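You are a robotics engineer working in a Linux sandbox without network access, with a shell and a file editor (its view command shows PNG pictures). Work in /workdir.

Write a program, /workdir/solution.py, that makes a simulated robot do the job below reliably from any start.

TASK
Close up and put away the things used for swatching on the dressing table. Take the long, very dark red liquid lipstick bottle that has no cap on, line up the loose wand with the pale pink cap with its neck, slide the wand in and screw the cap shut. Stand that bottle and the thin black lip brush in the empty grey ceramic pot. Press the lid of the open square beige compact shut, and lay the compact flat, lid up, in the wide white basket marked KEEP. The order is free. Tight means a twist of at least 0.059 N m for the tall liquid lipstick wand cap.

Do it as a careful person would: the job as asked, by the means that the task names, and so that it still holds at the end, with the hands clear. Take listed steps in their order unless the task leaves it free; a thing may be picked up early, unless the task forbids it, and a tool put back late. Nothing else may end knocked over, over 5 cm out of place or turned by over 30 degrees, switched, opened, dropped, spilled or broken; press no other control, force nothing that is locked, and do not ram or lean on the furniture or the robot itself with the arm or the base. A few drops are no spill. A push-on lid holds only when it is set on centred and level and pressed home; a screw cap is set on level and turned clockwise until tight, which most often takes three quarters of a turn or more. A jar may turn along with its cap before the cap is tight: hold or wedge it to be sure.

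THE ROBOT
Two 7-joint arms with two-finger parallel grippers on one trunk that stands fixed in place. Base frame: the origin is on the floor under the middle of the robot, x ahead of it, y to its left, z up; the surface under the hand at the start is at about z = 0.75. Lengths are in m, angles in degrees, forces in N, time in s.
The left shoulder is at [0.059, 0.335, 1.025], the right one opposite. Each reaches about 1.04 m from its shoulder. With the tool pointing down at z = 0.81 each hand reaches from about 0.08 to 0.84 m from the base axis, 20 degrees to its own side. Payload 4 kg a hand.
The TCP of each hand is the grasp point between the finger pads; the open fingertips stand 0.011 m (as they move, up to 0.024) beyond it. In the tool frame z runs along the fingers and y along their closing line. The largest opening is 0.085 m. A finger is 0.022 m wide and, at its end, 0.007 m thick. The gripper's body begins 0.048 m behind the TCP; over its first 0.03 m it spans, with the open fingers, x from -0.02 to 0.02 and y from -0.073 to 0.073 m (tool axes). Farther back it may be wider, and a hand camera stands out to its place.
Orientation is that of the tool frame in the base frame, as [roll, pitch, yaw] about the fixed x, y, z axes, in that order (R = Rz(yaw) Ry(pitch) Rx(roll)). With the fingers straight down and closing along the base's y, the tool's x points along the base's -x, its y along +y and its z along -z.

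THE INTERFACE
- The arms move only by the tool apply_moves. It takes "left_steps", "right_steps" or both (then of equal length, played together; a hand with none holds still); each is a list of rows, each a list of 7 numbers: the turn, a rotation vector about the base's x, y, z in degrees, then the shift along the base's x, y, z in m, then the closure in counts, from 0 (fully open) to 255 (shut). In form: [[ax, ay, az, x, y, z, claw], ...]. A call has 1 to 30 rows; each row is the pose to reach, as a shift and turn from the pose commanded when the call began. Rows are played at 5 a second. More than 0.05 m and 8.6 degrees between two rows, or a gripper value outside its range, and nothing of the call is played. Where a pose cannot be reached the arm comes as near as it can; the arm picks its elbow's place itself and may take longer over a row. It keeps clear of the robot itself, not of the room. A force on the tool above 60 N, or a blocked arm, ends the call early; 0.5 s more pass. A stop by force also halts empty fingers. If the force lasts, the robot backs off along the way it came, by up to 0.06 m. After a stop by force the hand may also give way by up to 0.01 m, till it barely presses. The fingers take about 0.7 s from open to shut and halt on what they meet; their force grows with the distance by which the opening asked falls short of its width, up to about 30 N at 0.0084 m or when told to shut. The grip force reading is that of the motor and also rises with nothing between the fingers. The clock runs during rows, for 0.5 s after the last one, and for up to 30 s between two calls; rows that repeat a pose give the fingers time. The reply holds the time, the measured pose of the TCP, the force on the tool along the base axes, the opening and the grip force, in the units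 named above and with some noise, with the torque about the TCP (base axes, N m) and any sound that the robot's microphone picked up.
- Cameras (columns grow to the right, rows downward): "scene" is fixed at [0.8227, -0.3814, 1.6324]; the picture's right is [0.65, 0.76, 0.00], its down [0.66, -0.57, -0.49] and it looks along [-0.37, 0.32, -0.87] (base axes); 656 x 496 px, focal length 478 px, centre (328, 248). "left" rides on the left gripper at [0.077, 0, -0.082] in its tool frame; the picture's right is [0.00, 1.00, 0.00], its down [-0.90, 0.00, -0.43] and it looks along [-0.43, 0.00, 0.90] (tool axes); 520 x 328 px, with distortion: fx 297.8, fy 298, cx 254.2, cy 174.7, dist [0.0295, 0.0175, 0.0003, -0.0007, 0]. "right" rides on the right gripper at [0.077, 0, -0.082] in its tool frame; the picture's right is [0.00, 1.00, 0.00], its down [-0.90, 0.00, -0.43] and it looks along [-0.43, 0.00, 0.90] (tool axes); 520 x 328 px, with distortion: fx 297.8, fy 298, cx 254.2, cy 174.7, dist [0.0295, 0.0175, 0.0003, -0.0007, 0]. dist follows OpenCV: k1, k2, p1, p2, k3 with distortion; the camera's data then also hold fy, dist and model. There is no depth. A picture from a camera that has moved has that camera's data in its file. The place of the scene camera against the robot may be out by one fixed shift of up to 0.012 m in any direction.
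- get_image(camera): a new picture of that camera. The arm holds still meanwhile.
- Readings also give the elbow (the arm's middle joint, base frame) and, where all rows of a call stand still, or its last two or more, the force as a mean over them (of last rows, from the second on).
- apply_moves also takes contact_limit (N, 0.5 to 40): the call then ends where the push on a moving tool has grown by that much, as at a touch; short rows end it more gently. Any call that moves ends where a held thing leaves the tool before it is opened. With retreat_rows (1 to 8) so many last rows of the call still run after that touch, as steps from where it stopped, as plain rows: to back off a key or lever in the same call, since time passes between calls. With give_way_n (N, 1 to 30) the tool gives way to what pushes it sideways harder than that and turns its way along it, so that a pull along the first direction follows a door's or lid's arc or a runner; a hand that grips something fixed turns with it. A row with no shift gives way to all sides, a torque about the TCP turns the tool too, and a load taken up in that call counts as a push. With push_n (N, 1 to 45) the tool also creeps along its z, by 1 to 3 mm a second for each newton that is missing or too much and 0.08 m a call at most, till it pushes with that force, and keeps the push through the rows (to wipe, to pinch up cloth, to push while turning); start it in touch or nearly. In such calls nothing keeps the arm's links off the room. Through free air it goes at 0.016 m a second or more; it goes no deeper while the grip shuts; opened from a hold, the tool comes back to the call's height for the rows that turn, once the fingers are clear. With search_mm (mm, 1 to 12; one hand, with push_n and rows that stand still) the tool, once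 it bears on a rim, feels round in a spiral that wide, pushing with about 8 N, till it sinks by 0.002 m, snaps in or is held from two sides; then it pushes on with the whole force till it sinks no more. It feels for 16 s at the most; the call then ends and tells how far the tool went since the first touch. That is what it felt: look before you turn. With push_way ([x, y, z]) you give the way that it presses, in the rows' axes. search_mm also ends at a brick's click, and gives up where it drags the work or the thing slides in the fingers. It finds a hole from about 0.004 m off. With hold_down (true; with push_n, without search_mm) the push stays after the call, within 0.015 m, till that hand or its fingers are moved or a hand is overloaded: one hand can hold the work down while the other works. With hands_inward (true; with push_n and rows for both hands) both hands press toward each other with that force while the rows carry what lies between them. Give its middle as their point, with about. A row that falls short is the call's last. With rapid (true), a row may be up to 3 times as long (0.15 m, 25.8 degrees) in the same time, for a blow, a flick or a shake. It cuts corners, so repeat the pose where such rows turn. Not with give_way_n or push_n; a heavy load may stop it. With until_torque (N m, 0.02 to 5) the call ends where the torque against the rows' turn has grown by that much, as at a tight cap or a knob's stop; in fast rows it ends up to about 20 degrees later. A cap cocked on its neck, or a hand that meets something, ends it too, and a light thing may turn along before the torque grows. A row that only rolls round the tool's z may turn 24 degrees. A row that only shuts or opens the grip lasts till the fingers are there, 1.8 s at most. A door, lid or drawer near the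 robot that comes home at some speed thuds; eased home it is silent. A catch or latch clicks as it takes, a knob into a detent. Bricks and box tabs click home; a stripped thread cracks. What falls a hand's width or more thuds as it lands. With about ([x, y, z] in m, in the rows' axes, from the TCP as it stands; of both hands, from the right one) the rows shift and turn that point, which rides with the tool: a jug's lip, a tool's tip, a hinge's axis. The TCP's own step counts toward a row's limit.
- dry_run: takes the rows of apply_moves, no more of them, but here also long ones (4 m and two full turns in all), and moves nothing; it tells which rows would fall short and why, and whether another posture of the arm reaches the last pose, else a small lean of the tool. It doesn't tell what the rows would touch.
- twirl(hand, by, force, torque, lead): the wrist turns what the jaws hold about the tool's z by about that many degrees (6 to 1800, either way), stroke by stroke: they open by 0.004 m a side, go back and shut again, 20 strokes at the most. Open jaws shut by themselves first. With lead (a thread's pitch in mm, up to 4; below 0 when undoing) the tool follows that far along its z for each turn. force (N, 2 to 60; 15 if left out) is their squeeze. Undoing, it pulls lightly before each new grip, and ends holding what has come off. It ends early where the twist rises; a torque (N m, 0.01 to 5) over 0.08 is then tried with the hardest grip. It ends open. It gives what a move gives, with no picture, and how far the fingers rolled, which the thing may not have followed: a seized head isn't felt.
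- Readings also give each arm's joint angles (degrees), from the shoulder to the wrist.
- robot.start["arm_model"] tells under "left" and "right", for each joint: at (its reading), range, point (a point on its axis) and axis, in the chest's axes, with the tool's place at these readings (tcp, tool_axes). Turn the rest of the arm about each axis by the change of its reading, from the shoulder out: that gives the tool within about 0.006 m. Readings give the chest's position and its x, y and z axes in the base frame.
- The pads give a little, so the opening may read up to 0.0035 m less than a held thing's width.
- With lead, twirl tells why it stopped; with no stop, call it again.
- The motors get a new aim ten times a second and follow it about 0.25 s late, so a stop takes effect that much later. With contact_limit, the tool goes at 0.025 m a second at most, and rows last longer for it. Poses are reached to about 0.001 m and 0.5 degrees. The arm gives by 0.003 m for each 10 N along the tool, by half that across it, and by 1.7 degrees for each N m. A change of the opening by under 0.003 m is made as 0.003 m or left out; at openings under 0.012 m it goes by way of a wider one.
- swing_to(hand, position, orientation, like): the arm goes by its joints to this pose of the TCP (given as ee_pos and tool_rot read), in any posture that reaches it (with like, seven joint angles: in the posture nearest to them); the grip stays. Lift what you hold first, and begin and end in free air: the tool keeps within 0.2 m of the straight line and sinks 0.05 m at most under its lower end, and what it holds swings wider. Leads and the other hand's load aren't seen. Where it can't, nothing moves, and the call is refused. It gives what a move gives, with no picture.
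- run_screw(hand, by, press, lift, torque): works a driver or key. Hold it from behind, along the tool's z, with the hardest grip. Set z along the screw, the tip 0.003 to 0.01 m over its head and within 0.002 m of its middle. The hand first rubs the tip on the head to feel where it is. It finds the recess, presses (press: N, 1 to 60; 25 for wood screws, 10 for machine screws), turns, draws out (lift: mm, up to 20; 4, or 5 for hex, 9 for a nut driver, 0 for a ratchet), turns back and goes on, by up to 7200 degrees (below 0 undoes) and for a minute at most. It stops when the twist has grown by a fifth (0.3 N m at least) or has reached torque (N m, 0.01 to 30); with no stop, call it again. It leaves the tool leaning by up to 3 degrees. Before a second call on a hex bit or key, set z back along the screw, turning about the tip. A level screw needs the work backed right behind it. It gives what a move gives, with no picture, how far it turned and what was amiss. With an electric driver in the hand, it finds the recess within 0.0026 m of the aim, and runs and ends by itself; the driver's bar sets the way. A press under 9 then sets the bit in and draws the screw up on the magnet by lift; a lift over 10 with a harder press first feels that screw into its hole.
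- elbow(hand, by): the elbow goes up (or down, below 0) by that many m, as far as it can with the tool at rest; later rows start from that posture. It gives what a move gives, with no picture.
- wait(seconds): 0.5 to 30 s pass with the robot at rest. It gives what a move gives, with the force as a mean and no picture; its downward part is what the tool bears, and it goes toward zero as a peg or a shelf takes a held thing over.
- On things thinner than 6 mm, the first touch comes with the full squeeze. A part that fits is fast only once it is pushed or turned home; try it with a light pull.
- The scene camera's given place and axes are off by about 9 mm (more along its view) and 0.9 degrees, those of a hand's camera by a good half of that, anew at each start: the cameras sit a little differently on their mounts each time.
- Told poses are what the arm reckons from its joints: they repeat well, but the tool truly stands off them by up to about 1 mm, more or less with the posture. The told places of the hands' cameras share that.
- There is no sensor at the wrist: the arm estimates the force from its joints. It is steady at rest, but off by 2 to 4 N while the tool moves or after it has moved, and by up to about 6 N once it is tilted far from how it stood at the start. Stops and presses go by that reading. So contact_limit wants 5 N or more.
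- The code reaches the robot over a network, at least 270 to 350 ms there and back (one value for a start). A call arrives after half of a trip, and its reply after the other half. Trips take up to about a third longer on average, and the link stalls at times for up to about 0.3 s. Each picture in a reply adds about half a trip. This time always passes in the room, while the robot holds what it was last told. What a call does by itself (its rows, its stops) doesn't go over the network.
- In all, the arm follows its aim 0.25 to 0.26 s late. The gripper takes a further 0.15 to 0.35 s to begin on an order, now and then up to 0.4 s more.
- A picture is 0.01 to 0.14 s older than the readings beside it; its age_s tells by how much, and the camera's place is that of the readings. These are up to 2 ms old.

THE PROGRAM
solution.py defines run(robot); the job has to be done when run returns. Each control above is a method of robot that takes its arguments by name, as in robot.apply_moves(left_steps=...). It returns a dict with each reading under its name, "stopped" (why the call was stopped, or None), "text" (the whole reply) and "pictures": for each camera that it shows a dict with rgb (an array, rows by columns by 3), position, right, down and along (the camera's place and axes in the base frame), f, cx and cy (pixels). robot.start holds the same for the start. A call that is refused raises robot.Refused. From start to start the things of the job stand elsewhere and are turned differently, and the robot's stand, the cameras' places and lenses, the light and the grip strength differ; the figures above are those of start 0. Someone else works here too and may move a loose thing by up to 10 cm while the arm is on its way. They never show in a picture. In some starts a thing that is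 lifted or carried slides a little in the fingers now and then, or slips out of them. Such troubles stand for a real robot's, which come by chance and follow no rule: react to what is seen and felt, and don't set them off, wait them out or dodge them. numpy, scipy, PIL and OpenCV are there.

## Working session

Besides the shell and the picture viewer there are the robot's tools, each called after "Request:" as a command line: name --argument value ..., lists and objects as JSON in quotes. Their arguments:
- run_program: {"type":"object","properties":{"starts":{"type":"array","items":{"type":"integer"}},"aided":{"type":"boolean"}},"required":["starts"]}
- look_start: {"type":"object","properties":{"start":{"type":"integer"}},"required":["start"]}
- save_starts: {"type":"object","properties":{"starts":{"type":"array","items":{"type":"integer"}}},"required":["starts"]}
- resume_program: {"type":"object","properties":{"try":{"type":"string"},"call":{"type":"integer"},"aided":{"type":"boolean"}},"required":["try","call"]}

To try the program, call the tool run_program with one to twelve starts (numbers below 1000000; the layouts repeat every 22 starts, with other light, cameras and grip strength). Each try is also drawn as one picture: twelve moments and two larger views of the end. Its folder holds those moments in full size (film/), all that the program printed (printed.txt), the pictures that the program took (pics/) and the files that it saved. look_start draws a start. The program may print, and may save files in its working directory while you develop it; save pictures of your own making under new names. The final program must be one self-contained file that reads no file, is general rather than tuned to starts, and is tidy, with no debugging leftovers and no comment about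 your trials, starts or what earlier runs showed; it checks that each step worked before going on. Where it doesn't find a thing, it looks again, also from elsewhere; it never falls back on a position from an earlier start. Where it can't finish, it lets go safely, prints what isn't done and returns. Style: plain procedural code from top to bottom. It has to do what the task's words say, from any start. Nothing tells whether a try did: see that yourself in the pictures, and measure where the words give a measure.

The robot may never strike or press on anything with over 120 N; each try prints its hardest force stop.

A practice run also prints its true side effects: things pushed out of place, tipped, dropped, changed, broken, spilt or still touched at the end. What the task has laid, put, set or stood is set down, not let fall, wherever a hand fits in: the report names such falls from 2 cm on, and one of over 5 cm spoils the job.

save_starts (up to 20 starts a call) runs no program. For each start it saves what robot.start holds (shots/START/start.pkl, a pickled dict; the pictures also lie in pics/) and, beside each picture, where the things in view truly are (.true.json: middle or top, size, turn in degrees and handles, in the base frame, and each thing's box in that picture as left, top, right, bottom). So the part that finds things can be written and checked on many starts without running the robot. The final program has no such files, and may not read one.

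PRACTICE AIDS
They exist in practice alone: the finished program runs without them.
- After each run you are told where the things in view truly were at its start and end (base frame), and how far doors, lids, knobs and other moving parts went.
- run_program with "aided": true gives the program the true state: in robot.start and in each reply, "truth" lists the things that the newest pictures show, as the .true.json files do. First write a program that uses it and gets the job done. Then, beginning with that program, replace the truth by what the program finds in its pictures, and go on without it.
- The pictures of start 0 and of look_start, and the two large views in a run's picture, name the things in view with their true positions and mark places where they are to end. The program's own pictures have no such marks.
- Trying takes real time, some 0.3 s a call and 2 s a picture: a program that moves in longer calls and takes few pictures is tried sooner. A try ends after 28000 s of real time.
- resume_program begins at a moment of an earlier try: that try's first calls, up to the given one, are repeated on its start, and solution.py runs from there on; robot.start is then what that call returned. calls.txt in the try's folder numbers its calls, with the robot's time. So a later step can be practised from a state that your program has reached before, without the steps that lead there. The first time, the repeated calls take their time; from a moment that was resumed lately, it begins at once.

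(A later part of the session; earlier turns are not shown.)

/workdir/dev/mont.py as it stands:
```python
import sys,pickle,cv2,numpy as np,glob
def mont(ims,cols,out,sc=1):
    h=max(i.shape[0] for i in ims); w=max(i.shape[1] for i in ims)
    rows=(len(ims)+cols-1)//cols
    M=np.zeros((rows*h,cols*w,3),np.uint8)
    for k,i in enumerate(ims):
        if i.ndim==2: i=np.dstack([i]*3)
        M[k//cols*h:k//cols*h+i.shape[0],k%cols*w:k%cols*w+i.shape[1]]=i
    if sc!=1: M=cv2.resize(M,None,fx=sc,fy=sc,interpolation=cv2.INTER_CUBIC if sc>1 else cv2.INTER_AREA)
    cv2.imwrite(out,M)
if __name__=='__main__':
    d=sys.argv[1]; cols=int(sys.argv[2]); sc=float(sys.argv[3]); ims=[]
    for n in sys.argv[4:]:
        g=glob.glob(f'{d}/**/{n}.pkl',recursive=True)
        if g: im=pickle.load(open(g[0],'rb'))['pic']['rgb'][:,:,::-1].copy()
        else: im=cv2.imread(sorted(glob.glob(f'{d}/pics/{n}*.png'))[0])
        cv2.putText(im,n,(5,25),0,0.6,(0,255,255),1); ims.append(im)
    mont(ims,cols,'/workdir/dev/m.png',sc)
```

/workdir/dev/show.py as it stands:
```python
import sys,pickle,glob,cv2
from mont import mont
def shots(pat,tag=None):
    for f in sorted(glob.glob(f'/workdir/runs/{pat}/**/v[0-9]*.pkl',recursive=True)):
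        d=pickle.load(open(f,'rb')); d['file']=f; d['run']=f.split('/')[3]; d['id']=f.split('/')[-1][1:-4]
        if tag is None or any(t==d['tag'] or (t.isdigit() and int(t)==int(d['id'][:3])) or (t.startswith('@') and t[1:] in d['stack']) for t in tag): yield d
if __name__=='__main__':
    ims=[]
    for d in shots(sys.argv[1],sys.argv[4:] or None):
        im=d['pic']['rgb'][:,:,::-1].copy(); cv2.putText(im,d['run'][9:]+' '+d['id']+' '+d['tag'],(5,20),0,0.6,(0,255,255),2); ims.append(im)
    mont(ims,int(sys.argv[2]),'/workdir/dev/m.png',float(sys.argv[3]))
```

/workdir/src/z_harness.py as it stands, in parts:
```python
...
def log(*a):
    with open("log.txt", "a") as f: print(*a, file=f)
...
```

Request:
run_program --starts '[0,3]' --aided true

```text
start 0: the program ran to its end; ended at 686 s after 349 calls; force stops 0; side effects: none; picture: runs/013_start0/film.png
truly, at the start (base frame, m): lip brush middle [0.403, -0.23, 0.753], turned -90.0 degrees; brush pot top [0.732, -0.295, 0.754], turned 94.0 degrees; tall liquid lipstick middle [0.434, 0.1, 0.758], turned -90.0 degrees; blush compact lid middle [0.584, 0.017, 0.793], turned to 80.0 degrees (shut 0.0, open 135.0); blush compact middle [0.553, 0.01, 0.754], turned -78.0 degrees; keep basket top [0.698, 0.1, 0.752], turned -90.0 degrees; tall liquid lipstick wand cap middle [0.485, 0.24, 0.758], turned -90.0 degrees; brush pot middle [0.732, -0.295, 0.792], turned 94.0 degrees; cooler door middle [0.787, -0.365, 0.88], turned to 0.0 degrees (shut 0.0, open 115.0); round liquid lipstick middle [0.645, 0.399, 0.758], turned -139.0 degrees; round liquid lipstick wand cap middle [0.66, 0.382, 0.758], turned -139.0 degrees; keep basket middle [0.698, 0.1, 0.778], turned -90.0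 degrees; lipstick carton flap middle [0.659, 0.498, 0.832], turned to -0.0 degrees (shut 0.0, open 170.0); lipstick carton flap middle [0.685, 0.5, 0.832], turned to -0.0 degrees (shut 0.0, open 170.0); lipstick carton middle [0.659, 0.498, 0.792], turned -86.0 degrees; clear-topped lipstick cap middle [0.649, 0.52, 0.803], turned -86.0 degrees
truly, at the end (base frame, m): lip brush middle [0.742, -0.289, 0.82], turned 103.0 degrees; brush pot top [0.732, -0.295, 0.754], turned 94.0 degrees; tall liquid lipstick middle [0.488, -0.107, 0.758], turned 180.0 degrees; blush compact lid middle [0.679, 0.14, 0.764], turned to -0.0 degrees (shut 0.0, open 135.0); blush compact middle [0.679, 0.14, 0.757], turned 0.0 degrees; keep basket top [0.699, 0.099, 0.752], turned -90.0 degrees; lipstick carton flap middle [0.659, 0.498, 0.832], turned to -0.0 degrees (shut 0.0, open 170.0); round liquid lipstick middle [0.645, 0.399, 0.758], turned -139.0 degrees; clear-topped lipstick cap middle [0.649, 0.52, 0.803], turned -86.0 degrees; lipstick twist barrel middle [0.649, 0.52, 0.8], turned to -0.0 degrees (shut 0.0, open 360.0); lipstick carton flap middle [0.685, 0.5, 0.832], turned to -0.0 degrees (shut 0.0, open 170.0); lipstick bullet middle [0.649, 0.539, 0.808], slid to -0.0 (shut 0.0, open 0.016); lipstick carton middle [0.659, 0.498, 0.792], turned -86.0 degrees; clear-topped lipstick cap middle [0.649, 0.539, 0.803], turned -86.0 degrees; lipstick twist barrel middle [0.649, 0.539, 0.8], turned to -0.0 degrees (shut 0.0, open 360.0); clear-topped lipstick cap middle [0.646, 0.561, 0.803], turned -86.0 degrees
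truly, parts that move: blush compact lid turns from 0 (shut) to 135 (open) degrees: 80 at the start, -0 to 80 on the way, -0 at the end; cooler door turns from 0 (shut) to 115 (open) degrees: 0 at the start, 0 to 0 on the way, -0 at the end; lipstick carton flap turns from 0 (shut) to 170 (open) degrees: -0 at the start, -0 to -0 on the way, -0 at the end; lipstick carton flap turns from 0 (shut) to 170 (open) degrees: -0 at the start, -0 to -0 on the way, -0 at the end; lipstick twist barrel turns from 0 (shut) to 360 (open) degrees: -0 at the start, -0 to -0 on the way, -0 at the end; lipstick twist barrel turns from 0 (shut) to 360 (open) degrees: -0 at the start, -0 to -0 on the way, -0 at the end; parcel scale tare button slides from 0 (shut) to 2 (open) mm: -0 at the start, -0 to -0 on the way, -0 at the end; lipstick carton flap turns from 0 (shut) to 170 (open) degrees: -0 at the start, -0 to -0 on the way, -0 at the end
Not done: the liquid lipstick is not screwed shut or put away.

start 3: the program ran to its end; ended at 610 s after 305 calls; force stops 0; side effects: none; picture: runs/013_start3/film.png
truly, at the start (base frame, m): lip brush middle [0.403, -0.28, 0.753], turned -90.0 degrees; brush pot top [0.618, -0.145, 0.754], turned 164.0 degrees; tall liquid lipstick middle [0.434, 0.05, 0.758], turned -90.0 degrees; blush compact lid middle [0.452, -0.03, 0.793], turned to 80.0 degrees (shut 0.0, open 135.0); blush compact middle [0.441, -0.059, 0.754], turned -20.0 degrees; keep basket top [0.658, 0.045, 0.752], turned 85.0 degrees; brush pot middle [0.618, -0.145, 0.792], turned 164.0 degrees; tall liquid lipstick wand cap middle [0.485, 0.19, 0.758], turned -90.0 degrees; cooler door middle [0.787, -0.415, 0.88], turned to 0.0 degrees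 (shut 0.0, open 115.0); keep basket middle [0.658, 0.045, 0.778], turned 85.0 degrees; right unit top drawer middle [0.605, -0.34, 0.612], slid to 0.0 (shut 0.0, open 0.4); round liquid lipstick middle [0.645, 0.349, 0.758], turned -139.0 degrees; round liquid lipstick wand cap middle [0.66, 0.332, 0.758], turned -139.0 degrees; parcel scale tare button middle [0.829, -0.13, 0.769], slid to -0.0 (shut 0.0, open 0.002); lipstick carton flap middle [0.659, 0.448, 0.832], turned to -0.0 degrees (shut 0.0, open 170.0)
truly, at the end (base frame, m): lip brush middle [0.631, -0.149, 0.817], turned 140.0 degrees; tall liquid lipstick middle [0.487, -0.099, 0.758], turned -120.0 degrees; blush compact lid middle [0.646, 0.087, 0.764], turned to -0.0 degrees (shut 0.0, open 135.0); blush compact middle [0.646, 0.087, 0.757], turned 84.0 degrees; keep basket top [0.659, 0.045, 0.752], turned 85.0 degrees; lipstick carton flap middle [0.659, 0.448, 0.832], turned to -0.0 degrees (shut 0.0, open 170.0); lipstick bullet middle [0.649, 0.47, 0.808], slid to -0.0 (shut 0.0, open 0.016); tall liquid lipstick wand cap middle [0.489, 0.199, 0.759], turned -60.0 degrees; clear-topped lipstick cap middle [0.649, 0.47, 0.803], turned -86.0 degrees; lipstick twist barrel middle [0.649, 0.47, 0.8], turned to -0.0 degrees (shut 0.0, open 360.0); lipstick bullet middle [0.649, 0.489, 0.808], slid to -0.0 (shut 0.0, open 0.016); clear-topped lipstick cap middle [0.649, 0.489, 0.803], turned -86.0 degrees; lipstick carton flap middle [0.685, 0.45, 0.832], turned to -0.0 degrees (shut 0.0, open 170.0); lipstick twist barrel middle [0.649, 0.489, 0.8], turned to -0.0 degrees (shut 0.0, open 360.0); lipstick bullet middle [0.646, 0.511, 0.808], slid to -0.0 (shut 0.0, open 0.016); lipstick carton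 middle [0.659, 0.448, 0.792], turned -86.0 degrees
truly, parts that move: blush compact lid turns from 0 (shut) to 135 (open) degrees: 80 at the start, -0 to 80 on the way, -0 at the end; cooler door turns from 0 (shut) to 115 (open) degrees: 0 at the start, 0 to 0 on the way, 0 at the end; right unit top drawer slides from 0 (shut) to 400 (open) mm: 0 at the start, 0 to 0 on the way, 0 at the end; parcel scale tare button slides from 0 (shut) to 2 (open) mm: -0 at the start, -0 to -0 on the way, -0 at the end; lipstick carton flap turns from 0 (shut) to 170 (open) degrees: -0 at the start, -0 to -0 on the way, -0 at the end; lipstick carton flap turns from 0 (shut) to 170 (open) degrees: -0 at the start, -0 to -0 on the way, -0 at the end; lipstick twist barrel turns from 0 (shut) to 360 (open) degrees: -0 at the start, -0 to -0 on the way, -0 at the end; lipstick carton flap turns from 0 (shut) to 170 (open) degrees: -0 at the start, -0 to -0 on the way, -0 at the end
Not done: the liquid lipstick is not screwed shut or put away.
```

```bash
cd /workdir && ls runs/013_start0 | head -20; find runs/013_start0 -name log.txt; sed -e 's/ j\[[^]]*\]//' -e 's/attempt>//' $(find runs/013_start0 -name log.txt) | cut -c1-230 | head -170
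```

```text
calls.txt
film
film.png
log.txt
pics
printed.txt
solution.py
v000l.pkl
v000r.pkl
v004l.pkl
v006l.pkl
v009r.pkl
v011r.pkl
v013r.pkl
v017l.pkl
v028l.pkl
v030l.pkl
v033l.pkl
v042l.pkl
v044l.pkl
runs/013_start0/log.txt
  0 t0 start r  p[0.5123,-0.1818,0.9874] F[0.0,0.0,0.0] w0.0851/0.1   bot((0.434,0.1,0.758),-90.0,90) wand((0.485,0.24,0.758),-90.0,90) brush((0.403,-0.23,0.753),-90.0,90) pot((0.732,-0.295,0.792),94.0,0) cmp((0.553,0.01,0.754),-7
  1 t8 swing_to l survey>unwind p[0.4196,0.38,1.0005] F[0.8,-1.5,1.6] w0.0851/0.1  
  2 t16 swing_to r survey>unwind p[0.42,-0.38,1.0] F[0.3,1.5,-1.2] w0.0851/0.1  
  3 t19  l survey p[0.6451,0.13,1.0925] F[-0.1,0.3,0.7] w0.0851/0.1  
  4 PIC left survey>photograph 
    = find_mount (((.,0.0851),(.,0.0851))) -> [-0.0009,0.0028,-0.0074] 
  5 t23  l survey p[0.4048,0.15,1.0433] F[-0.2,0.4,0.9] w0.0851/0.0  
  6 PIC left survey>look>photograph 
  7 t26  l survey>make_room>park>travel p[0.4206,0.3804,0.9996] F[0.9,-0.3,0.2] w0.0851/0.1  
  8 t28  r survey p[0.6448,-0.2095,1.0937] F[0.3,-0.4,-1.4] w0.0851/0.0  
  9 PIC right survey>photograph 
    = find_mount (((.,0.0851),(.,0.0851))) -> [0.0009,0.0011,0.0028] 
 10 t31  r survey p[0.4044,-0.1503,1.0424] F[0.2,0.1,0.6] w0.0851/0.1  
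 11 PIC right survey>look>photograph 
    = find_edge ((.,.)) -> 0.3530 
 12 t41  r stow_compact>shut_compact>locate>confirm>look_down>travel p[0.5187,0.0103,0.9241] F[0.0,0.8,-0.7] w0.0851/0.1  
 13 PIC right stow_compact>shut_compact>locate>confirm>look_down>look>photograph 
    = best_of (.,(open compact,compact)) -> (0.9880,([0.5518,0.0098,0.75],[-0.9797,-0.2006,0.0]),open compact) 
 14 t45  r stow_compact>shut_compact>make_room>park>travel p[0.4215,-0.3793,0.9994] F[-1.4,1.9,-1.6] w0.0851/0.1  
 15 t48  l stow_compact>shut_compact>travel p[0.6044,0.0203,0.8797] F[0.6,0.1,0.9] w0.0/22.0  
 16 t50  l stow_compact>shut_compact>travel p[0.6032,0.0204,0.8586] F[-0.1,-0.7,2.0] w0.0/21.6  
 17 PIC left stow_compact>shut_compact>still_there>look>photograph 
    = fit_near (.,open compact,([0.5518,0.0098,0.75],[-0.9797,-0.2006,0.0])) -> (0.7852,([0.5525,0.009,0.75],[-0.976,-0.2177,0.0]))
    = still_there (.,left,open compact,0.6200) -> True 
 18 t52  l stow_compact>shut_compact p[0.6043,0.0203,0.8394] F[1.3,-0.6,1.2] w0.0/21.6  
 19 t53  l stow_compact>shut_compact p[0.5873,0.0178,0.8411] F[0.6,0.3,1.5] w0.0/22.2   lid75.9
 20 t55  l stow_compact>shut_compact p[0.5732,0.0129,0.8379] F[0.3,0.8,1.2] w0.0/22.1   lid62.9
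 21 t57  l stow_compact>shut_compact p[0.5599,0.0103,0.8315] F[0.5,0.4,1.5] w0.0/21.9   lid49.5
 22 t58  l stow_compact>shut_compact p[0.5488,0.0082,0.8199] F[0.1,1.0,0.3] w0.0/21.6   lid34.9
 23 t60  l stow_compact>shut_compact p[0.5414,0.0067,0.8075] F[1.1,1.1,1.2] w0.0/22.3   lid19.9
 24 t61  l stow_compact>shut_compact p[0.537,0.0054,0.7975] F[1.2,0.7,1.8] w0.0/21.7   lid9.1
 25 t64  l stow_compact>shut_compact p[0.5379,0.0056,0.7888] F[0.1,1.2,2.2] w0.0/19.8 STOP:stopped in row 8 (left hand): the force on the tool changed  {'heard': 'click'} cmp((0.554,0.01,0.754),-78.0,0) lid-0.0
 26 t65  l stow_compact>shut_compact>rise p[0.5369,0.0053,0.8797] F[0.3,0.6,0.4] w0.0/21.7  
 27 t69  l stow_compact>shut_compact>locate>confirm>look_down>travel p[0.5181,0.0096,0.9239] F[0.5,-0.3,1.1] w0.0851/0.0  
 28 PIC left stow_compact>shut_compact>locate>confirm>look_down>look>photograph 
    = best_of (.,(compact,open compact)) -> (1.0000,([0.5553,0.0095,0.75],[0.9781,0.2079,0.0]),compact) 
    = shut_compact (.) -> True 
 29 t72  l stow_compact>locate>confirm>look_down>travel p[0.6377,0.1014,1.062] F[1.3,-0.6,1.1] w0.0851/0.1  
 30 PIC left stow_compact>locate>confirm>look_down>look>photograph 
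    = best_of (.,(basket)) -> (0.9626,([0.6985,0.1008,0.75],[-0.0047,-1.0,0.0]),basket) 
    = compact_plan () -> (left,0,([0.5553,0.0095,0.75],[0.9781,0.2079,0.0]),([0.6787,0.1409,0.752],[1.0,-0.0047,0.0])) 
 31 t75  l stow_compact>take>travel p[0.5546,0.0091,0.8801] F[0.5,-0.3,0.3] w0.0851/0.0  
 32 t76  l stow_compact>take>travel p[0.5556,0.0098,0.8224] F[0.9,-0.2,0.9] w0.0851/0.1  
 33 PIC left stow_compact>take>still_there>look>photograph 
    = fit_near (.,compact,([0.5553,0.0095,0.75],[0.9781,0.2079,0.0])) -> (0.9990,([0.553,0.0088,0.75],[0.9781,0.2079,0.0]))
    = still_there (.,left,compact) -> True 
 34 t79  l stow_compact>take p[0.5529,0.0082,0.7915] F[1.3,0.5,0.5] w0.0851/0.0   cmp((0.487,0.04,0.754),-76.0,0)
 35 t81  l stow_compact>take>feel p[0.553,0.0093,0.7705] F[0.8,0.4,1.0] w0.0851/0.0  
 36 t83  l stow_compact>take>feel p[0.553,0.0092,0.7619] F[0.3,1.1,3.5] w0.0829/1.1 STOP:stopped in row 8 (left hand): the force on the tool changed  
    = feel (.,left,[0.553,0.0088,0.7617],.) -> 0.0002 
 37 t84  l stow_compact>take p[0.553,0.009,0.7668] F[0.9,0.2,0.6] w0.0823/0.0  
 38 t86  l stow_compact>take>set_fingers p[0.5551,0.0091,0.7738] F[0.2,-0.4,1.2] w0.0/23.5 STOP:stopped in row 1 (left hand): the held thing left the tool;  {'right_mean force': [-0.8, 0.27, -0.47]}
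 39 t88  l stow_compact>take>release>set_fingers p[0.5555,0.009,0.7739] F[0.8,-0.5,0.3] w0.0791/0.0  {'right_mean force': [-0.72, 0.29, -0.5]}
    = take (.,left,compact,(0,1,0)) -> False 
    = stow_compact (.) -> False 
 40 t90  l free_hands>rise p[0.5555,0.0093,0.8797] F[0.7,0.3,0.1] w0.0791/0.1  
 41 t92  l stow_compact>locate>confirm>look_down>travel p[0.5173,0.0081,0.9236] F[1.2,0.4,1.6] w0.0851/0.0  
 42 PIC left stow_compact>locate>confirm>look_down>look>photograph 
    = best_of (.,(compact,open compact)) -> (1.0000,([0.489,0.04,0.75],[0.9726,0.2323,0.0]),compact) 
 43 t95  l stow_compact>locate>confirm>look_down>travel p[0.4545,0.0404,0.9216] F[0.6,0.2,0.1] w0.0851/0.1  
 44 PIC left stow_compact>locate>confirm>look_down>look>photograph 
    = best_of (.,(compact,open compact)) -> (1.0000,([0.489,0.0398,0.75],[-0.9735,-0.2286,0.0]),compact) 
 45 t99  l stow_compact>locate>confirm>look_down>travel p[0.6374,0.1001,1.0643] F[0.9,0.7,1.1] w0.0851/0.1  
 46 PIC left stow_compact>locate>confirm>look_down>look>photograph 
    = best_of (.,(basket)) -> (0.9554,([0.6985,0.1001,0.75],[0.0037,1.0,0.0]),basket) 
    = compact_plan () -> (left,0,([0.489,0.0398,0.75],[0.2286,-0.9735,0.0]),([0.6787,0.1401,0.752],[1.0,-0.0037,0.0])) 
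 47 t104  l stow_compact>take>travel p[0.489,0.0401,0.8796] F[0.0,0.5,0.7] w0.0851/0.1  
 48 t105  l stow_compact>take>travel p[0.4893,0.0398,0.8222] F[-0.6,-0.5,0.8] w0.0851/0.0  
 49 PIC left stow_compact>take>still_there>look>photograph 
    = fit_near (.,compact,([0.489,0.0398,0.75],[0.2286,-0.9735,0.0])) -> (0.9902,([0.487,0.0405,0.75],[0.2286,-0.9735,0.0]))
    = still_there (.,left,compact) -> True 
 50 t108  l stow_compact>take p[0.4871,0.0412,0.7916] F[0.1,-0.1,0.9] w0.0851/0.1  
 51 t110  l stow_compact>take>feel p[0.4874,0.04,0.7707] F[0.0,0.4,1.5] w0.0851/0.1  
 52 t113  l stow_compact>take>feel p[0.4871,0.04,0.7618] F[-0.6,-0.1,4.0] w0.0829/1.0 STOP:stopped in row 8 (left hand): the force on the tool changed  
    = feel (.,left,[0.487,0.0405,0.7617],.) -> 0.0001 
 53 t114  l stow_compact>take p[0.4871,0.0413,0.7672] F[0.1,-0.4,1.0] w0.0823/0.1  
 54 t116  l stow_compact>take>set_fingers p[0.4871,0.0411,0.7672] F[0.2,-0.2,1.1] w0.0679/29.8  {'right_mean force': [-0.91, 0.61, -1.18]} cmp((0.488,0.04,0.754),-76.0,0)
    = take (.,left,compact,(0,1,0)) -> True 
 55 t117  l stow_compact>lay>travel>rise p[0.487,0.0412,0.8435] F[1.1,0.2,0.1] w0.0679/29.5   cmp((0.488,0.04,0.831),-76.0,0)
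 56 t120  l stow_compact>lay>travel p[0.678,0.1402,0.8419] F[0.7,-0.5,1.7] w0.0679/29.8   cmp((0.68,0.14,0.826),0.0,1)
 57 t124  l stow_compact>lay>feel p[0.6783,0.1403,0.779] F[-0.4,0.6,0.6] w0.0679/29.8   cmp((0.68,0.14,0.763),0.0,1)
 58 t126  l stow_compact>lay>feel p[0.6787,0.1402,0.7733] F[-1.4,-0.1,1.5] w0.0679/29.8 STOP:stopped in row 6 (left hand): the force on the tool changed   cmp((0.68,0.14,0.758),0.0,1) bas((0.699,0.099,0.778),-90.0,0)
 59 t127  l stow_compact>lay>feel p[0.6788,0.1399,0.7732] F[-0.6,-0.7,1.4] w0.0679/29.1 STOP:stopped in row 4 (left hand): the force on the tool changed   cmp((0.68,0.14,0.757),0.0,1)
    = feel (.,left,[0.6781,0.1401,0.7692],.) -> 0.0040 
 60 t128  l stow_compact>lay p[0.6777,0.1396,0.7734] F[-0.6,-0.3,0.2] w0.0679/29.7   cmp((0.679,0.14,0.758),0.0,1)
 61 t130  l stow_compact>lay>release>set_fingers p[0.6779,0.1398,0.7734] F[-0.7,-0.2,0.9] w0.0791/0.1  {'right_mean force': [-1.11, 0.46, -1.03]} cmp((0.679,0.14,0.757),0.0,0)
 62 t132  l stow_compact>lay p[0.6776,0.1399,0.8338] F[-0.1,0.8,0.4] w0.0791/0.1  
    = lay (.,left,([0.6787,0.1401,0.752],[1.0,-0.0037,0.0])) -> True 
 63 t133  l stow_compact>locate>confirm>look_down>travel>rise p[0.6779,0.1402,0.8797] F[0.3,0.4,0.1] w0.0851/0.0  
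 64 t135  l stow_compact>locate>confirm>look_down>travel p[0.6384,0.1394,0.924] F[0.8,-1.1,0.7] w0.0851/0.0  
 65 PIC left stow_compact>locate>confirm>look_down>look>photograph 
    = best_of (.,(compact,open compact)) -> (0.9999,([0.681,0.1395,0.75],[1.0,-0.0014,0.0]),compact) 
 66 t137  l stow_compact>locate>confirm>look_down>travel p[0.637,0.0994,1.063] F[-0.1,0.5,0.5] w0.0851/0.0  
 67 PIC left stow_compact>locate>confirm>look_down>look>photograph 
    = best_of (.,(basket)) -> (0.9679,([0.6995,0.0991,0.75],[0.0037,1.0,0.0]),basket) 
    = stow_compact (.) -> True 
 68 t140  l close_lipstick>lay_ready>locate>confirm>look_down>travel p[0.4529,0.2417,0.922] F[0.6,-0.6,1.3] w0.0851/0.1  
 69 PIC left close_lipstick>lay_ready>locate>confirm>look_down>look>photograph 
    = best_of (.,(wand)) -> (0.9890,([0.4398,0.2395,0.7585],[1.0,0.0,0.0]),wand) 
 70 t143  l close_lipstick>lay_ready>take>travel p[0.4522,0.2388,0.8805] F[0.0,0.7,1.8] w0.0318/0.1  
 71 t144  l close_lipstick>lay_ready>take>travel p[0.4514,0.2397,0.8326] F[0.0,-0.1,0.6] w0.0318/0.0  
 72 PIC left close_lipstick>lay_ready>take>still_there>look>photograph 
    = fit_near (.,wand,([0.4398,0.2395,0.7585],[1.0,0.0,0.0])) -> (0.9763,([0.4388,0.2395,0.7585],[1.0,-0.0037,0.0]))
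    = still_there (.,left,wand) -> True 
 73 t147  l close_lipstick>lay_ready>take p[0.4508,0.2391,0.8035] F[0.2,-0.4,1.1] w0.0318/0.1  
 74 t149  l close_lipstick>lay_ready>take>feel p[0.4507,0.2399,0.7833] F[1.1,-1.0,1.9] w0.0318/0.0  
 75 t151  l close_lipstick>lay_ready>take>feel p[0.4508,0.2394,0.7733] F[1.0,-0.4,2.1] w0.0318/0.1 STOP:stopped in row 8 (left hand): the force on the tool changed  
    = feel (.,left,[0.4507,0.2395,0.7734],.) -> -0.0001 
 76 t152  l close_lipstick>lay_ready>take p[0.4508,0.2391,0.7755] F[1.5,-0.6,0.8] w0.0318/0.1  
 77 t154  l close_lipstick>lay_ready>take>set_fingers p[0.4509,0.2392,0.7754] F[1.5,-0.6,0.7] w0.0168/30.1  {'right_mean force': [-0.6, 0.7, -1.32]} wand((0.485,0.239,0.759),-90.0,90)
    = take (.,left,wand,(0.0120,1,0)) -> True 
    = free_place (wand,.) -> ([0.4473,0.1765,0.7585],[0.866,0.5,0.0]) 
 78 t155  l close_lipstick>lay_ready>lay_aside>lay>travel>rise p[0.4507,0.2393,0.7935] F[1.2,-0.5,1.2] w0.0168/30.1   wand((0.485,0.239,0.777),-90.0,90)
 79 t157  l close_lipstick>lay_ready>lay_aside>lay>travel p[0.4585,0.1826,0.7932] F[0.7,0.2,0.7] w0.0168/29.7   wand((0.488,0.2,0.776),-60.0,90)
 80 t158  l close_lipstick>lay_ready>lay_aside>lay>feel p[0.4574,0.1826,0.7842] F[0.5,-0.9,0.8] w0.0168/29.5   wand((0.487,0.2,0.767),-60.0,90)
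 81 t160  l close_lipstick>lay_ready>lay_aside>lay>feel p[0.4583,0.1829,0.7755] F[0.2,-1.2,1.3] w0.0168/29.5 STOP:stopped in row 8 (left hand): the force on the tool changed   wand((0.488,0.2,0.758),-60.0,90)
    = feel (.,left,[0.4578,0.1826,0.7754],.) -> 0.0001 
 82 t161  l close_lipstick>lay_ready>lay_aside>lay p[0.4581,0.1829,0.7766] F[0.1,-1.0,0.8] w0.0168/29.5   wand((0.488,0.2,0.76),-60.0,90)
 83 t163  l close_lipstick>lay_ready>lay_aside>lay>release>set_fingers p[0.4577,0.1833,0.7763] F[0.7,-0.8,0.7] w0.0276/0.0  {'right_mean force': [-0.5, 0.62, -1.33]} wand((0.489,0.198,0.759),-60.0,90)
 84 t164  l close_lipstick>lay_ready>lay_aside>lay p[0.4579,0.1834,0.8366] F[0.8,-1.0,0.0] w0.0276/0.0  
    = lay (.,left,([0.4473,0.1765,0.7585],[0.866,0.5,0.0])) -> True 
    = lay_ready (.,wand,left,(0.0100,1,40),0.1800) -> True 
 85 t166  l close_lipstick>lay_ready>locate>confirm>look_down>travel>rise p[0.4573,0.1838,0.8798] F[-0.3,1.1,1.7] w0.0851/0.0  
 86 t169  l close_lipstick>lay_ready>locate>confirm>look_down>travel p[0.4025,0.1005,0.9224] F[1.2,0.8,1.4] w0.0851/0.0  
 87 PIC left close_lipstick>lay_ready>locate>confirm>look_down>look>photograph 
    = best_of (.,(bottle)) -> (0.9906,([0.4828,0.1,0.7585],[-1.0,0.0,0.0]),bottle) 
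    = lay_ready (.,bottle,right,(0.0450,1,0)) -> True 
 88 t173  l close_lipstick>take>make_room>park>travel p[0.4202,0.3796,1.0001] F[-0.4,-0.4,0.5] w0.0851/0.2  
 89 t176 swing_to l close_lipstick>take>make_room>park>unwind p[0.4203,0.3795,0.9997] F[0.6,0.0,0.1] w0.0851/0.0  
 90 t182  r close_lipstick>take>travel p[0.4369,0.079,0.8852] F[-1.1,-0.2,-0.3] w0.0318/0.1  
 91 t183  r close_lipstick>take>travel p[0.4375,0.0998,0.8799] F[-1.5,-0.8,-0.7] w0.0318/0.1  
 92 t184  r close_lipstick>take>travel p[0.4377,0.1004,0.8336] F[-1.5,0.5,1.1] w0.0318/0.0  
 93 PIC right close_lipstick>take>still_there>look>photograph 
    = fit_near (.,bottle,([0.4828,0.1,0.7585],[-1.0,0.0,0.0])) -> (0.9741,([0.4817,0.1001,0.7585],[-1.0,-0.0075,0.0]))
    = still_there (.,right,bottle) -> True 
 94 t187  r close_lipstick>take p[0.4364,0.0992,0.8027] F[-1.1,1.2,0.1] w0.0318/0.1  
 95 t189  r close_lipstick>take>feel p[0.4372,0.0998,0.783] F[-0.7,0.5,0.6] w0.0318/0.1  
 96 t191  r close_lipstick>take>feel p[0.4371,0.0999,0.7731] F[-0.2,0.6,1.4] w0.0315/0.0 STOP:stopped in row 8 (right hand): the force on the tool changed 
    = feel (.,right,[0.4368,0.0997,0.7734],.) -> -0.0003 
 97 t193  r close_lipstick>take p[0.4365,0.0992,0.7753] F[-0.2,0.9,-0.5] w0.0318/0.0  
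 98 t194  r close_lipstick>take>set_fingers p[0.4362,0.0993,0.775] F[-0.2,0.9,-0.6] w0.0168/29.8  {'right_mean force': [-0.19, 0.91, -0.65]} bot((0.434,0.1,0.759),-90.0,90)
    = take (.,right,bottle,(0.0450,1,0)) -> True 
    = work_spot () -> [0.478,-0.08,0.75] 
 99 t196  r close_lipstick>travel>rise p[0.4363,0.0995,0.8046] F[-1.3,-0.3,-1.4] w0.0168/30.0   bot((0.434,0.1,0.788),-90.0,90)
100 t199  r close_lipstick>travel p[0.5122,-0.1154,0.8132] F[2.0,0.1,-0.2] w0.0168/29.6   bot((0.515,-0.101,0.805),-145.0,70)
101 t202  l close_lipstick>take>travel p[0.4489,0.1777,0.8799] F[0.7,-0.4,2.3] w0.0315/0.0   bot((0.514,-0.101,0.804),-145.0,70)
102 t203  l close_lipstick>take>travel p[0.4494,0.1785,0.8346] F[-0.2,-0.1,1.8] w0.0315/0.0  
103 PIC left close_lipstick>take>still_there>look>photograph 
    = fit_near (.,wand,([0.4475,0.1768,0.7585],[0.8669,0.4985,0.0])) -> (0.9951,([0.4485,0.1743,0.7585],[0.8663,0.4996,0.0]))
    = still_there (.,left,wand) -> True 
104 t206  l close_lipstick>take p[0.4509,0.1751,0.8053] F[-0.3,-0.2,1.1] w0.0315/0.0  
105 t208  l close_lipstick>take>feel p[0.4497,0.1752,0.7838] F[-0.6,0.2,1.5] w0.0315/0.1  
106 t210  l close_lipstick>take>feel p[0.4498,0.1747,0.7748] F[-0.8,-0.3,1.2] w0.0315/0.0 STOP:stopped in row 8 (left hand): the force on the tool changed  
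    = feel (.,left,[0.4502,0.1753,0.775],.) -> -0.0002 
107 t211  l close_lipstick>take p[0.4505,0.175,0.777] F[-0.1,-0.2,0.0] w0.0315/0.1  
108 t213  l close_lipstick>take>set_fingers p[0.4505,0.1752,0.7769] F[-0.1,-0.2,0.0] w0.0168/29.4  {'right_mean force': [1.83, -0.75, -0.62]} wand((0.489,0.197,0.759),-60.0,90)
    = take (.,left,wand,(0.0100,1,40)) -> True 
109 t214  l close_lipstick>travel>rise p[0.4504,0.1758,0.7929] F[0.0,-0.1,1.1] w0.0168/29.6   wand((0.489,0.198,0.775),-60.0,90)
110 t217  l close_lipstick>travel p[0.3795,-0.0129,0.8798] F[0.3,-0.7,0.5] w0.0168/29.9   wand((0.407,-0.038,0.85),-114.0,70)
111 t218  r close_lipstick>insert_wand>line_up p[0.5119,-0.1151,0.8126] F[2.1,0.0,0.1] w0.0168/29.6  
112 t220  l close_lipstick>insert_wand>line_up p[0.3955,-0.0221,0.872] F[0.3,0.1,1.0] w0.0168/29.9   wand((0.423,-0.048,0.843),-114.0,70)
113 PIC left close_lipstick>insert_wand>line_up>look>photograph  wand((0.423,-0.048,0.844),-114.0,70)
114 PIC right close_lipstick>insert_wand>line_up>look>photograph 
    = fit_hold (left,(.,.),held wand) -> (0.9398,0.0028) ([-0.0145,0.001,0.0122],[0.7867,-0.004,0.6174]) err[-0.7,-0.1,-0.5]
    = fit_hold (right,(.,.),held bottle) -> (0.8517,0.0020) ([-0.0446,0.0002,0.0171],[0.9997,0.012,-0.0217]) err[1.1,-0.2,0.9]
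115 t223  l close_lipstick>insert_wand>line_up p[0.4089,-0.0297,0.8707] F[0.6,-0.7,1.0] w0.0168/30.1   wand((0.435,-0.055,0.84),-114.0,67)
116 PIC left close_lipstick>insert_wand>line_up>look>photograph 
117 PIC right close_lipstick>insert_wand>line_up>look>photograph  wand((0.435,-0.055,0.84),-114.0,68)
    = fit_hold (left,(.,.),held wand) -> (0.9521,0.0014) ([-0.0141,0.0006,0.012],[0.7806,-0.013,0.6249]) err[-0.6,-0.0,0.3]
    = fit_hold (right,(.,.),held bottle) -> (0.9126,0.0001) ([-0.0446,-0.0001,0.0173],[0.9996,0.016,-0.0247]) err[0.9,-0.2,0.8]
```

```bash
cd /workdir && cat > dev/lg.sh <<'E'
#!/bin/bash
# lg.sh RUN from to [width]: log lines between call numbers
awk -v a=$2 -v b=$3 '{ if ($1 ~ /^[0-9]+$/) n=$1+0; if (n>=a && n<=b) print }' /workdir/runs/$1/log.txt | sed -E -e 's/ j\[[^]]*\]//' -e 's/attempt>//' -e 's/(close_lipstick|stow_compact|stand_in_pot)>//' -e "s/\{'(right|left)_mean force': \[[^]]*\]\}//" -e 's/stopped in row ([0-9]+) \((left|right) hand\): the force on the tool changed/F\1/' -e 's/>look>photograph//' -e 's/locate>confirm>look_down/LOC/' -e 's/0\.([0-9])/.\1/g' -e 's/  +/ /g' | cut -c1-${4:-220}
E
chmod +x dev/lg.sh; dev/lg.sh 013_start0 118 160
```

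```text
118 t225 l insert_wand>line_up p[.4089,-.031,.8705] F[.4,-.8,.9] w.0168/29.7 wand((.435,-.056,.84),-114.0,68)
119 PIC left insert_wand>line_up 
120 PIC right insert_wand>line_up 
 = fit_hold (left,(.,.),held wand) -> (.9309,.0008) ([-.0139,.0006,.0116],[.7764,-.0055,.6302]) err[-.2,-.6,.7]
 = fit_hold (right,(.,.),held bottle) -> (.9078,.0002) ([-.0444,-.0002,.0162],[.9998,.016,-.0127]) err[.8,-.7,1.1]
 = line_up (.,[.478,-.08,.75]) -> True 
121 t229 l insert_wand p[.4231,-.0378,.8632] F[1.2,.7,.8] w.0168/29.8 wand((.45,-.063,.833),-115.0,69)
122 t232 l insert_wand>feel p[.4681,-.0641,.8437] F[-1.6,.5,1.1] w.0168/3.1 bot((.515,-.101,.805),-145.0,70) wand((.495,-.09,.813),-115.0,69)
123 t235 l insert_wand>feel p[.4763,-.0691,.8402] F[-1.6,-.4,-.6] w.0168/29.4 STOP:F8 bot((.516,-.102,.804),-145.0,69) wand((.503,-.094,.81),-114.0,69)
 = feel (.,left,[.4758,-.0684,.8404],.,[.8096,-.4678,-.3546]) -> -.0008 
124 t236 l insert_wand>set_fingers p[.4766,-.0693,.8407] F[-.6,-.4,1.2] w.0318/.0 
125 t238 l insert_wand p[.4686,-.0274,.9081] F[.3,.2,.2] w.0318/.0 
 = insert_wand (.,[.478,-.08,.75]) -> True 
126 t240 l screw_cap>rise p[.4683,-.0275,.9505] F[.4,.3,.5] w.0318/.0 
127 t242 r screw_cap p[.4778,-.106,.8129] F[3.1,.2,.2] w.0168/29.4 bot((.479,-.09,.808),177.0,24) wand((.48,-.084,.823),-115.0,24)
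128 t244 r screw_cap p[.4778,-.1045,.803] F[2.5,.4,1.4] w.0168/29.9 bot((.479,-.089,.798),177.0,24) wand((.48,-.082,.813),-115.0,24)
129 t246 l screw_cap p[.4829,-.0438,.8977] F[.6,.8,.8] w.0318/.0 bot((.479,-.089,.798),178.0,24)
130 PIC left screw_cap 
131 PIC right screw_cap 
 = fit_hold (right,(.,.),held capped bottle) -> (.6860,.0018) ([-.0434,.0002,.0206],[.9979,.0005,-.0652]) err[.5,1.3,-.0]
132 t249 l screw_cap p[.4808,-.0631,.8582] F[.2,.1,1.1] w.0318/.1 
133 t251 l screw_cap p[.481,-.0453,.9047] F[.2,.5,1.3] w.0318/.2 
 = screw_cap (.,[.478,-.08,.75]) -> False 
 = close_lipstick (.) -> False 
134 t254 l free_hands>make_room>park>travel p[.4201,.3806,.9997] F[-.3,.8,.1] w.0318/.0 
135 t258 swing_to l free_hands>make_room>park>unwind p[.4192,.3806,1.0005] F[-1.1,1.5,.2] w.0318/.1 
 = free_place (capped bottle,.) -> ([.488,-.153,.7585],[.0,1.0,.0]) 
136 t261 r free_hands>lay_aside>lay>travel p[.4886,-.1087,.7952] F[-2.1,.6,-.8] w.0168/29.7 bot((.489,-.107,.779),18.0,92) wand((.489,-.091,.778),173.0,92)
137 t262 r free_hands>lay_aside>lay>feel p[.4874,-.1078,.7841] F[-1.6,-.5,-.9] w.0168/29.9 bot((.488,-.106,.768),18.0,92) wand((.488,-.09,.767),174.0,92)
138 t264 r free_hands>lay_aside>lay>feel p[.4876,-.1086,.7762] F[-.9,-.1,-.4] w.0168/29.7 STOP:F7 bot((.488,-.107,.76),-18.0,91) wand((.488,-.091,.759),177.0,91)
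 = feel (.,right,[.4878,-.1084,.7763],.) -> -.0001 
139 t265 r free_hands>lay_aside>lay p[.4875,-.1089,.7772] F[-1.1,-.1,-1.1] w.0168/3.1 bot((.488,-.107,.761),-18.0,91) wand((.488,-.091,.76),176.0,91)
140 t267 r free_hands>lay_aside>lay>release>set_fingers p[.4876,-.1089,.7772] F[-1.1,-.4,-.9] w.0283/.1 bot((.488,-.107,.758),18.0,90) wand((.488,-.091,.758),-18.0,90)
141 t268 r free_hands>lay_aside>lay p[.4876,-.1086,.8382] F[-1.2,-.7,-1.2] w.0283/.0 
 = lay (.,right,([.488,-.153,.7585],[.0,1.0,.0])) -> True 
142 t270 r free_hands>rise p[.4875,-.1092,.8793] F[-1.6,.6,-1.9] w.0283/.0 
143 t274 r LOC>travel p[.4522,-.1001,.9229] F[-.1,.8,-.9] w.0851/.0 
144 PIC right LOC 
 = best_of (.,(capped bottle,bottle)) -> (.6410,([.3517,-.2425,.7585],[-.0262,.9997,.0]),capped bottle) 
145 t276 r locate>look_down>travel p[.3976,.0009,1.0433] F[-1.9,.2,-1.1] w.0847/.0 
146 PIC right locate>look_down 
 = best_of (.,(capped bottle,bottle)) -> (.9233,([.487,-.154,.7585],[.0162,.9999,.0]),capped bottle) 
147 t280 r LOC>travel p[.4541,-.1013,.9234] F[-1.5,1.6,-.3] w.0847/.0 
148 PIC right LOC 
 = best_of (.,(capped bottle,bottle)) -> (.6480,([.4875,-.1547,.7585],[.0062,1.0,.0]),capped bottle) 
149 t283 r locate>look_down>travel p[.3977,-.2504,1.0431] F[.1,.5,-.9] w.0847/.1 
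150 PIC right locate>look_down 
 = best_of (.,(capped bottle,bottle)) -> (.7656,([.4871,-.1522,.7585],[.015,.9999,.0]),capped bottle) 
151 t287 r LOC>travel p[.4527,-.1003,.9232] F[-.6,.4,-.5] w.0847/.1 
152 PIC right LOC 
 = best_of (.,(capped bottle,bottle)) -> (.7139,([.4873,-.1545,.7585],[.005,1.0,.0]),capped bottle) 
153 t290 r locate>look_down>travel p[.5975,.0017,1.043] F[-1.0,.7,-1.4] w.0847/.2 
154 PIC right locate>look_down 
 = best_of (.,(capped bottle,bottle)) -> (.8582,([.4871,-.1517,.7585],[.0212,.9998,.0]),capped bottle) 
155 t294 r LOC>travel p[.4544,-.0997,.9222] F[-.9,.0,.2] w.0847/.0 
156 PIC right LOC 
 = best_of (.,(capped bottle,bottle)) -> (.7199,([.4871,-.1545,.7585],[.01,1.0,.0]),capped bottle) 
157 t298 r locate>look_down>travel p[.5972,-.2495,1.0436] F[-1.0,-.4,.4] w.0847/.0 
158 PIC right locate>look_down 
 = best_of (.,(capped bottle,bottle)) -> (.6440,([.4814,-.0597,.7585],[.0933,-.9956,.0]),bottle) 
159 t300 r locate>look_down>make_room>park>travel p[.4196,-.3799,.9997] F[.4,.3,.1] w.0847/.0 
160 t302 l locate>look_down>travel p[.3977,.2497,1.0437] F[-.2,.6,.4] w.0847/.1 
```

```bash
cd /workdir && grep -E "= (fit_hold|line_up|insert|twist|screw|close_|stand|find_in|lay_ready)" runs/013_start3/log.txt | cut -c1-170 | head -50; tail -1 runs/013_start3/log.txt
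```

```text
    = lay_ready (.,wand,left,(0.0100,1,40),0.1800) -> True 
    = lay_ready (.,bottle,right,(0.0450,1,0)) -> True 
    = fit_hold (left,(.,.),held wand) -> (0.6373,0.0032) ([-0.0143,0.0003,0.0133],[0.7911,0.002,0.6116]) err[1.5,-0.6,1.1]
    = fit_hold (right,(.,.),held bottle) -> (0.7706,0.0023) ([-0.044,0.0017,0.0177],[0.9998,-0.0055,-0.0195]) err[2.5,0.4,1.3]
    = fit_hold (left,(.,.),held wand) -> (0.6477,0.0006) ([-0.0135,0.0006,0.0125],[0.7819,0.0035,0.6234]) err[0.9,-0.2,1.4]
    = fit_hold (right,(.,.),held bottle) -> (0.7859,0.0003) ([-0.0438,0.0021,0.0174],[0.9998,-0.008,-0.0187]) err[2.5,0.4,1.7]
    = line_up (.,[0.478,-0.08,0.75]) -> False 
    = insert_wand (.,[0.478,-0.08,0.75]) -> False 
    = close_lipstick (.) -> False 
    = lay_ready (.,wand,left,(0.0100,1,40),0.1800) -> True 
    = lay_ready (.,bottle,right,(0.0450,1,0)) -> True 
    = close_lipstick (.) -> False 
    = lay_ready (.,wand,left,(0.0100,1,40),0.1800) -> False 
    = close_lipstick (.) -> False 
    = lay_ready (.,wand,left,(0.0100,1,40),0.1800) -> False 
    = close_lipstick (.) -> False 
    = lay_ready (.,wand,left,(0.0100,1,40),0.1800) -> False 
    = close_lipstick (.) -> False 
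    = lay_ready (.,wand,left,(0.0100,1,40),0.1800) -> False 
    = close_lipstick (.) -> False 
    = lay_ready (.,wand,left,(0.0100,1,40),0.1800) -> False 
    = close_lipstick (.) -> False 
    = lay_ready (.,wand,left,(0.0100,1,40),0.1800) -> False 
    = close_lipstick (.) -> False 
    = lay_ready (.,brush,right,(0.1040,-1,40)) -> True 
    = fit_hold (right,(.),foot of brush) -> (0.9820,0.0053) ([0.065,-0.0004,0.0898],[-0.7432,0.004,-0.669]) err[0.7,0.4,3.1]
    = find_in_pot (.,brush) -> 0.9958 
    = stand_in_pot (.,brush) -> True 
END cpu 30.8
```

```bash
cd /workdir/dev && sed -i -e "s#-e 's/0\\\\.(\[0-9\])/.\\\\1/g'#-e 's/([^0-9])0\\\\.([0-9])/\\\\1.\\\\2/g'#" lg.sh && cat lg.sh | tail -1 | cut -c300-; python3 show.py 013_start0 3 1 119 120 130 131 144 146 && cp m.png m1.png; grep -nE "PIC|best_of|fit_near" ../runs/013_start3/log.txt | sed -n '22,62p' | sed -e 's/attempt>//' -e 's/>look>photograph//' | cut -c1-190
```

```text
 hand\): the force on the tool changed/F\1/' -e 's/>look>photograph//' -e 's/locate>confirm>look_down/LOC/' -e 's/([^0-9])0\.([0-9])/\1.\2/g' -e 's/  +/ /g' | cut -c1-${4:-220}
77:    = fit_near (.,wand,([0.4393,0.19,0.7585],[1.0,0.0,0.0])) -> (0.9843,([0.4383,0.1904,0.7585],[1.0,0.0075,0.0]))
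99: 70 PIC left close_lipstick>lay_ready>locate>confirm>look_down 
100:    = best_of (.,(bottle)) -> (1.0000,([0.4825,0.0506,0.7585],[-1.0,-0.0075,0.0]),bottle) 
107: 76 PIC right close_lipstick>take>still_there 
108:    = fit_near (.,bottle,([0.4825,0.0506,0.7585],[-1.0,-0.0075,0.0])) -> (0.9683,([0.4822,0.0504,0.7585],[-1.0,0.0025,0.0]))
122: 86 PIC left close_lipstick>take>still_there 
123:    = fit_near (.,wand,([0.4478,0.1766,0.7585],[0.8669,0.4985,0.0])) -> (0.9925,([0.4471,0.1796,0.7585],[0.8669,0.4985,0.0]))
136: 96 PIC left close_lipstick>insert_wand>line_up  bot((0.514,-0.102,0.805),-158.0,70) wand((0.424,-0.048,0.843),-88.0,69)
137: 97 PIC right close_lipstick>insert_wand>line_up  bot((0.513,-0.102,0.805),-158.0,70) wand((0.423,-0.048,0.843),-88.0,69)
141: 99 PIC left close_lipstick>insert_wand>line_up 
142:100 PIC right close_lipstick>insert_wand>line_up 
171:118 PIC right close_lipstick>lay_ready>locate>confirm>look_down 
172:    = best_of (.,(wand)) -> (0.9993,([0.3915,-0.0482,0.7585],[1.0,-0.0075,0.0]),wand) 
176:122 PIC left close_lipstick>lay_ready>take>still_there 
177:    = fit_near (.,wand,([0.3915,-0.0482,0.7585],[1.0,-0.0075,0.0])) -> (0.9935,([0.3908,-0.0492,0.7585],[0.9999,0.0137,0.0]))
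200:138 PIC right close_lipstick>lay_ready>locate>confirm>look_down 
201:    = best_of (.,(bottle)) -> (0.9985,([0.5288,-0.1753,0.7585],[-0.8591,0.5119,0.0]),bottle) 
205:141 PIC right close_lipstick>take>still_there 
206:    = fit_near (.,bottle,([0.5288,-0.1753,0.7585],[-0.8591,0.5119,0.0])) -> (0.9005,([0.5275,-0.1766,0.7585],[-0.8513,0.5247,0.0]))
220:151 PIC left close_lipstick>take>still_there 
221:    = fit_near (.,wand,([0.4478,0.1768,0.7585],[0.8634,0.5045,0.0])) -> (0.4744,([0.4458,0.174,0.7585],[0.8864,0.463,0.0]))
240:164 PIC left close_lipstick>lay_ready>locate>confirm>look_down 
241:    = best_of (.,(wand)) -> (0.6471,([0.6379,0.2384,0.7585],[-0.314,-0.9494,0.0]),wand) 
243:166 PIC left close_lipstick>lay_ready>locate>look_down 
244:    = best_of (.,(wand)) -> (0.5814,([0.6495,0.335,0.7585],[0.0212,0.9998,0.0]),wand) 
246:168 PIC left close_lipstick>lay_ready>locate>look_down 
247:    = best_of (.,(wand)) -> (0.6829,([0.6396,0.2612,0.7585],[-0.03,-0.9996,0.0]),wand) 
249:170 PIC left close_lipstick>lay_ready>locate>look_down 
250:    = best_of (.,(wand)) -> (0.6667,([0.6332,0.258,0.7585],[-0.2813,-0.9596,0.0]),wand) 
252:172 PIC left close_lipstick>lay_ready>locate>look_down 
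253:    = best_of (.,(wand)) -> (0.7243,([0.6275,0.2416,0.7585],[0.4357,-0.9001,0.0]),wand) 
255:174 PIC left close_lipstick>lay_ready>locate>confirm>look_down 
256:    = best_of (.,(wand)) -> (0.5898,([0.6302,0.2473,0.7585],[0.2022,-0.9793,0.0]),wand) 
259:177 PIC right close_lipstick>lay_ready>locate>look_down 
260:    = best_of (.,(wand)) -> (0.6251,([0.3513,-0.0647,0.7585],[0.06,0.9982,0.0]),wand) 
262:179 PIC right close_lipstick>lay_ready>locate>look_down 
263:    = best_of (.,(wand)) -> (0.6584,([0.8341,-0.4236,0.7585],[-0.6414,0.7672,0.0]),wand) 
267:181 PIC right close_lipstick>lay_ready>locate>look_down 
268:    = best_of (.,(wand)) -> (0.6719,([0.6399,0.2582,0.7585],[-0.2983,-0.9545,0.0]),wand) 
270:183 PIC right close_lipstick>lay_ready>locate>look_down 
271:    = best_of (.,(wand)) -> (0.6202,([0.3513,-0.0647,0.7585],[0.0587,0.9983,0.0]),wand) 
```

View /workdir/dev/m1.png

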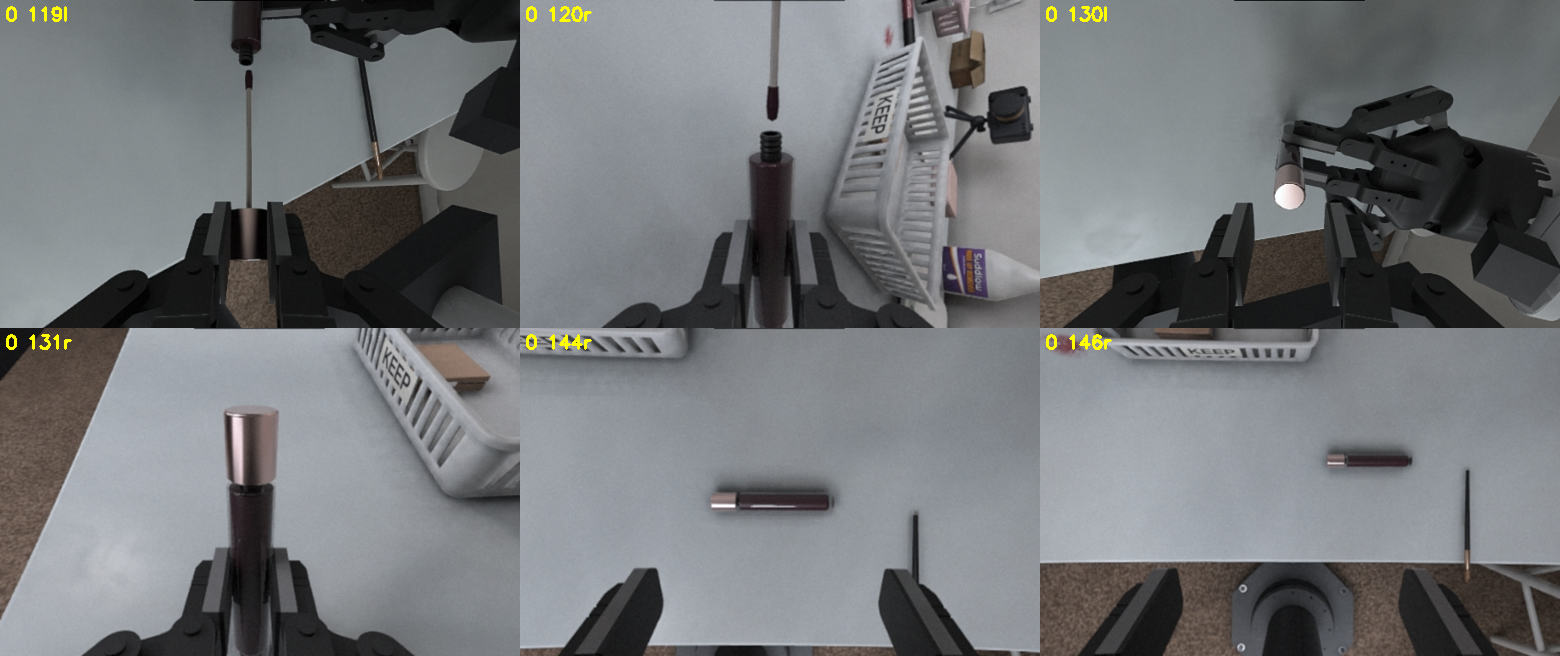

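```bash
cd /workdir/dev && python3 show.py 013_start3 3 1 99 100 86 151 164 166
```

```text
(no output)
```

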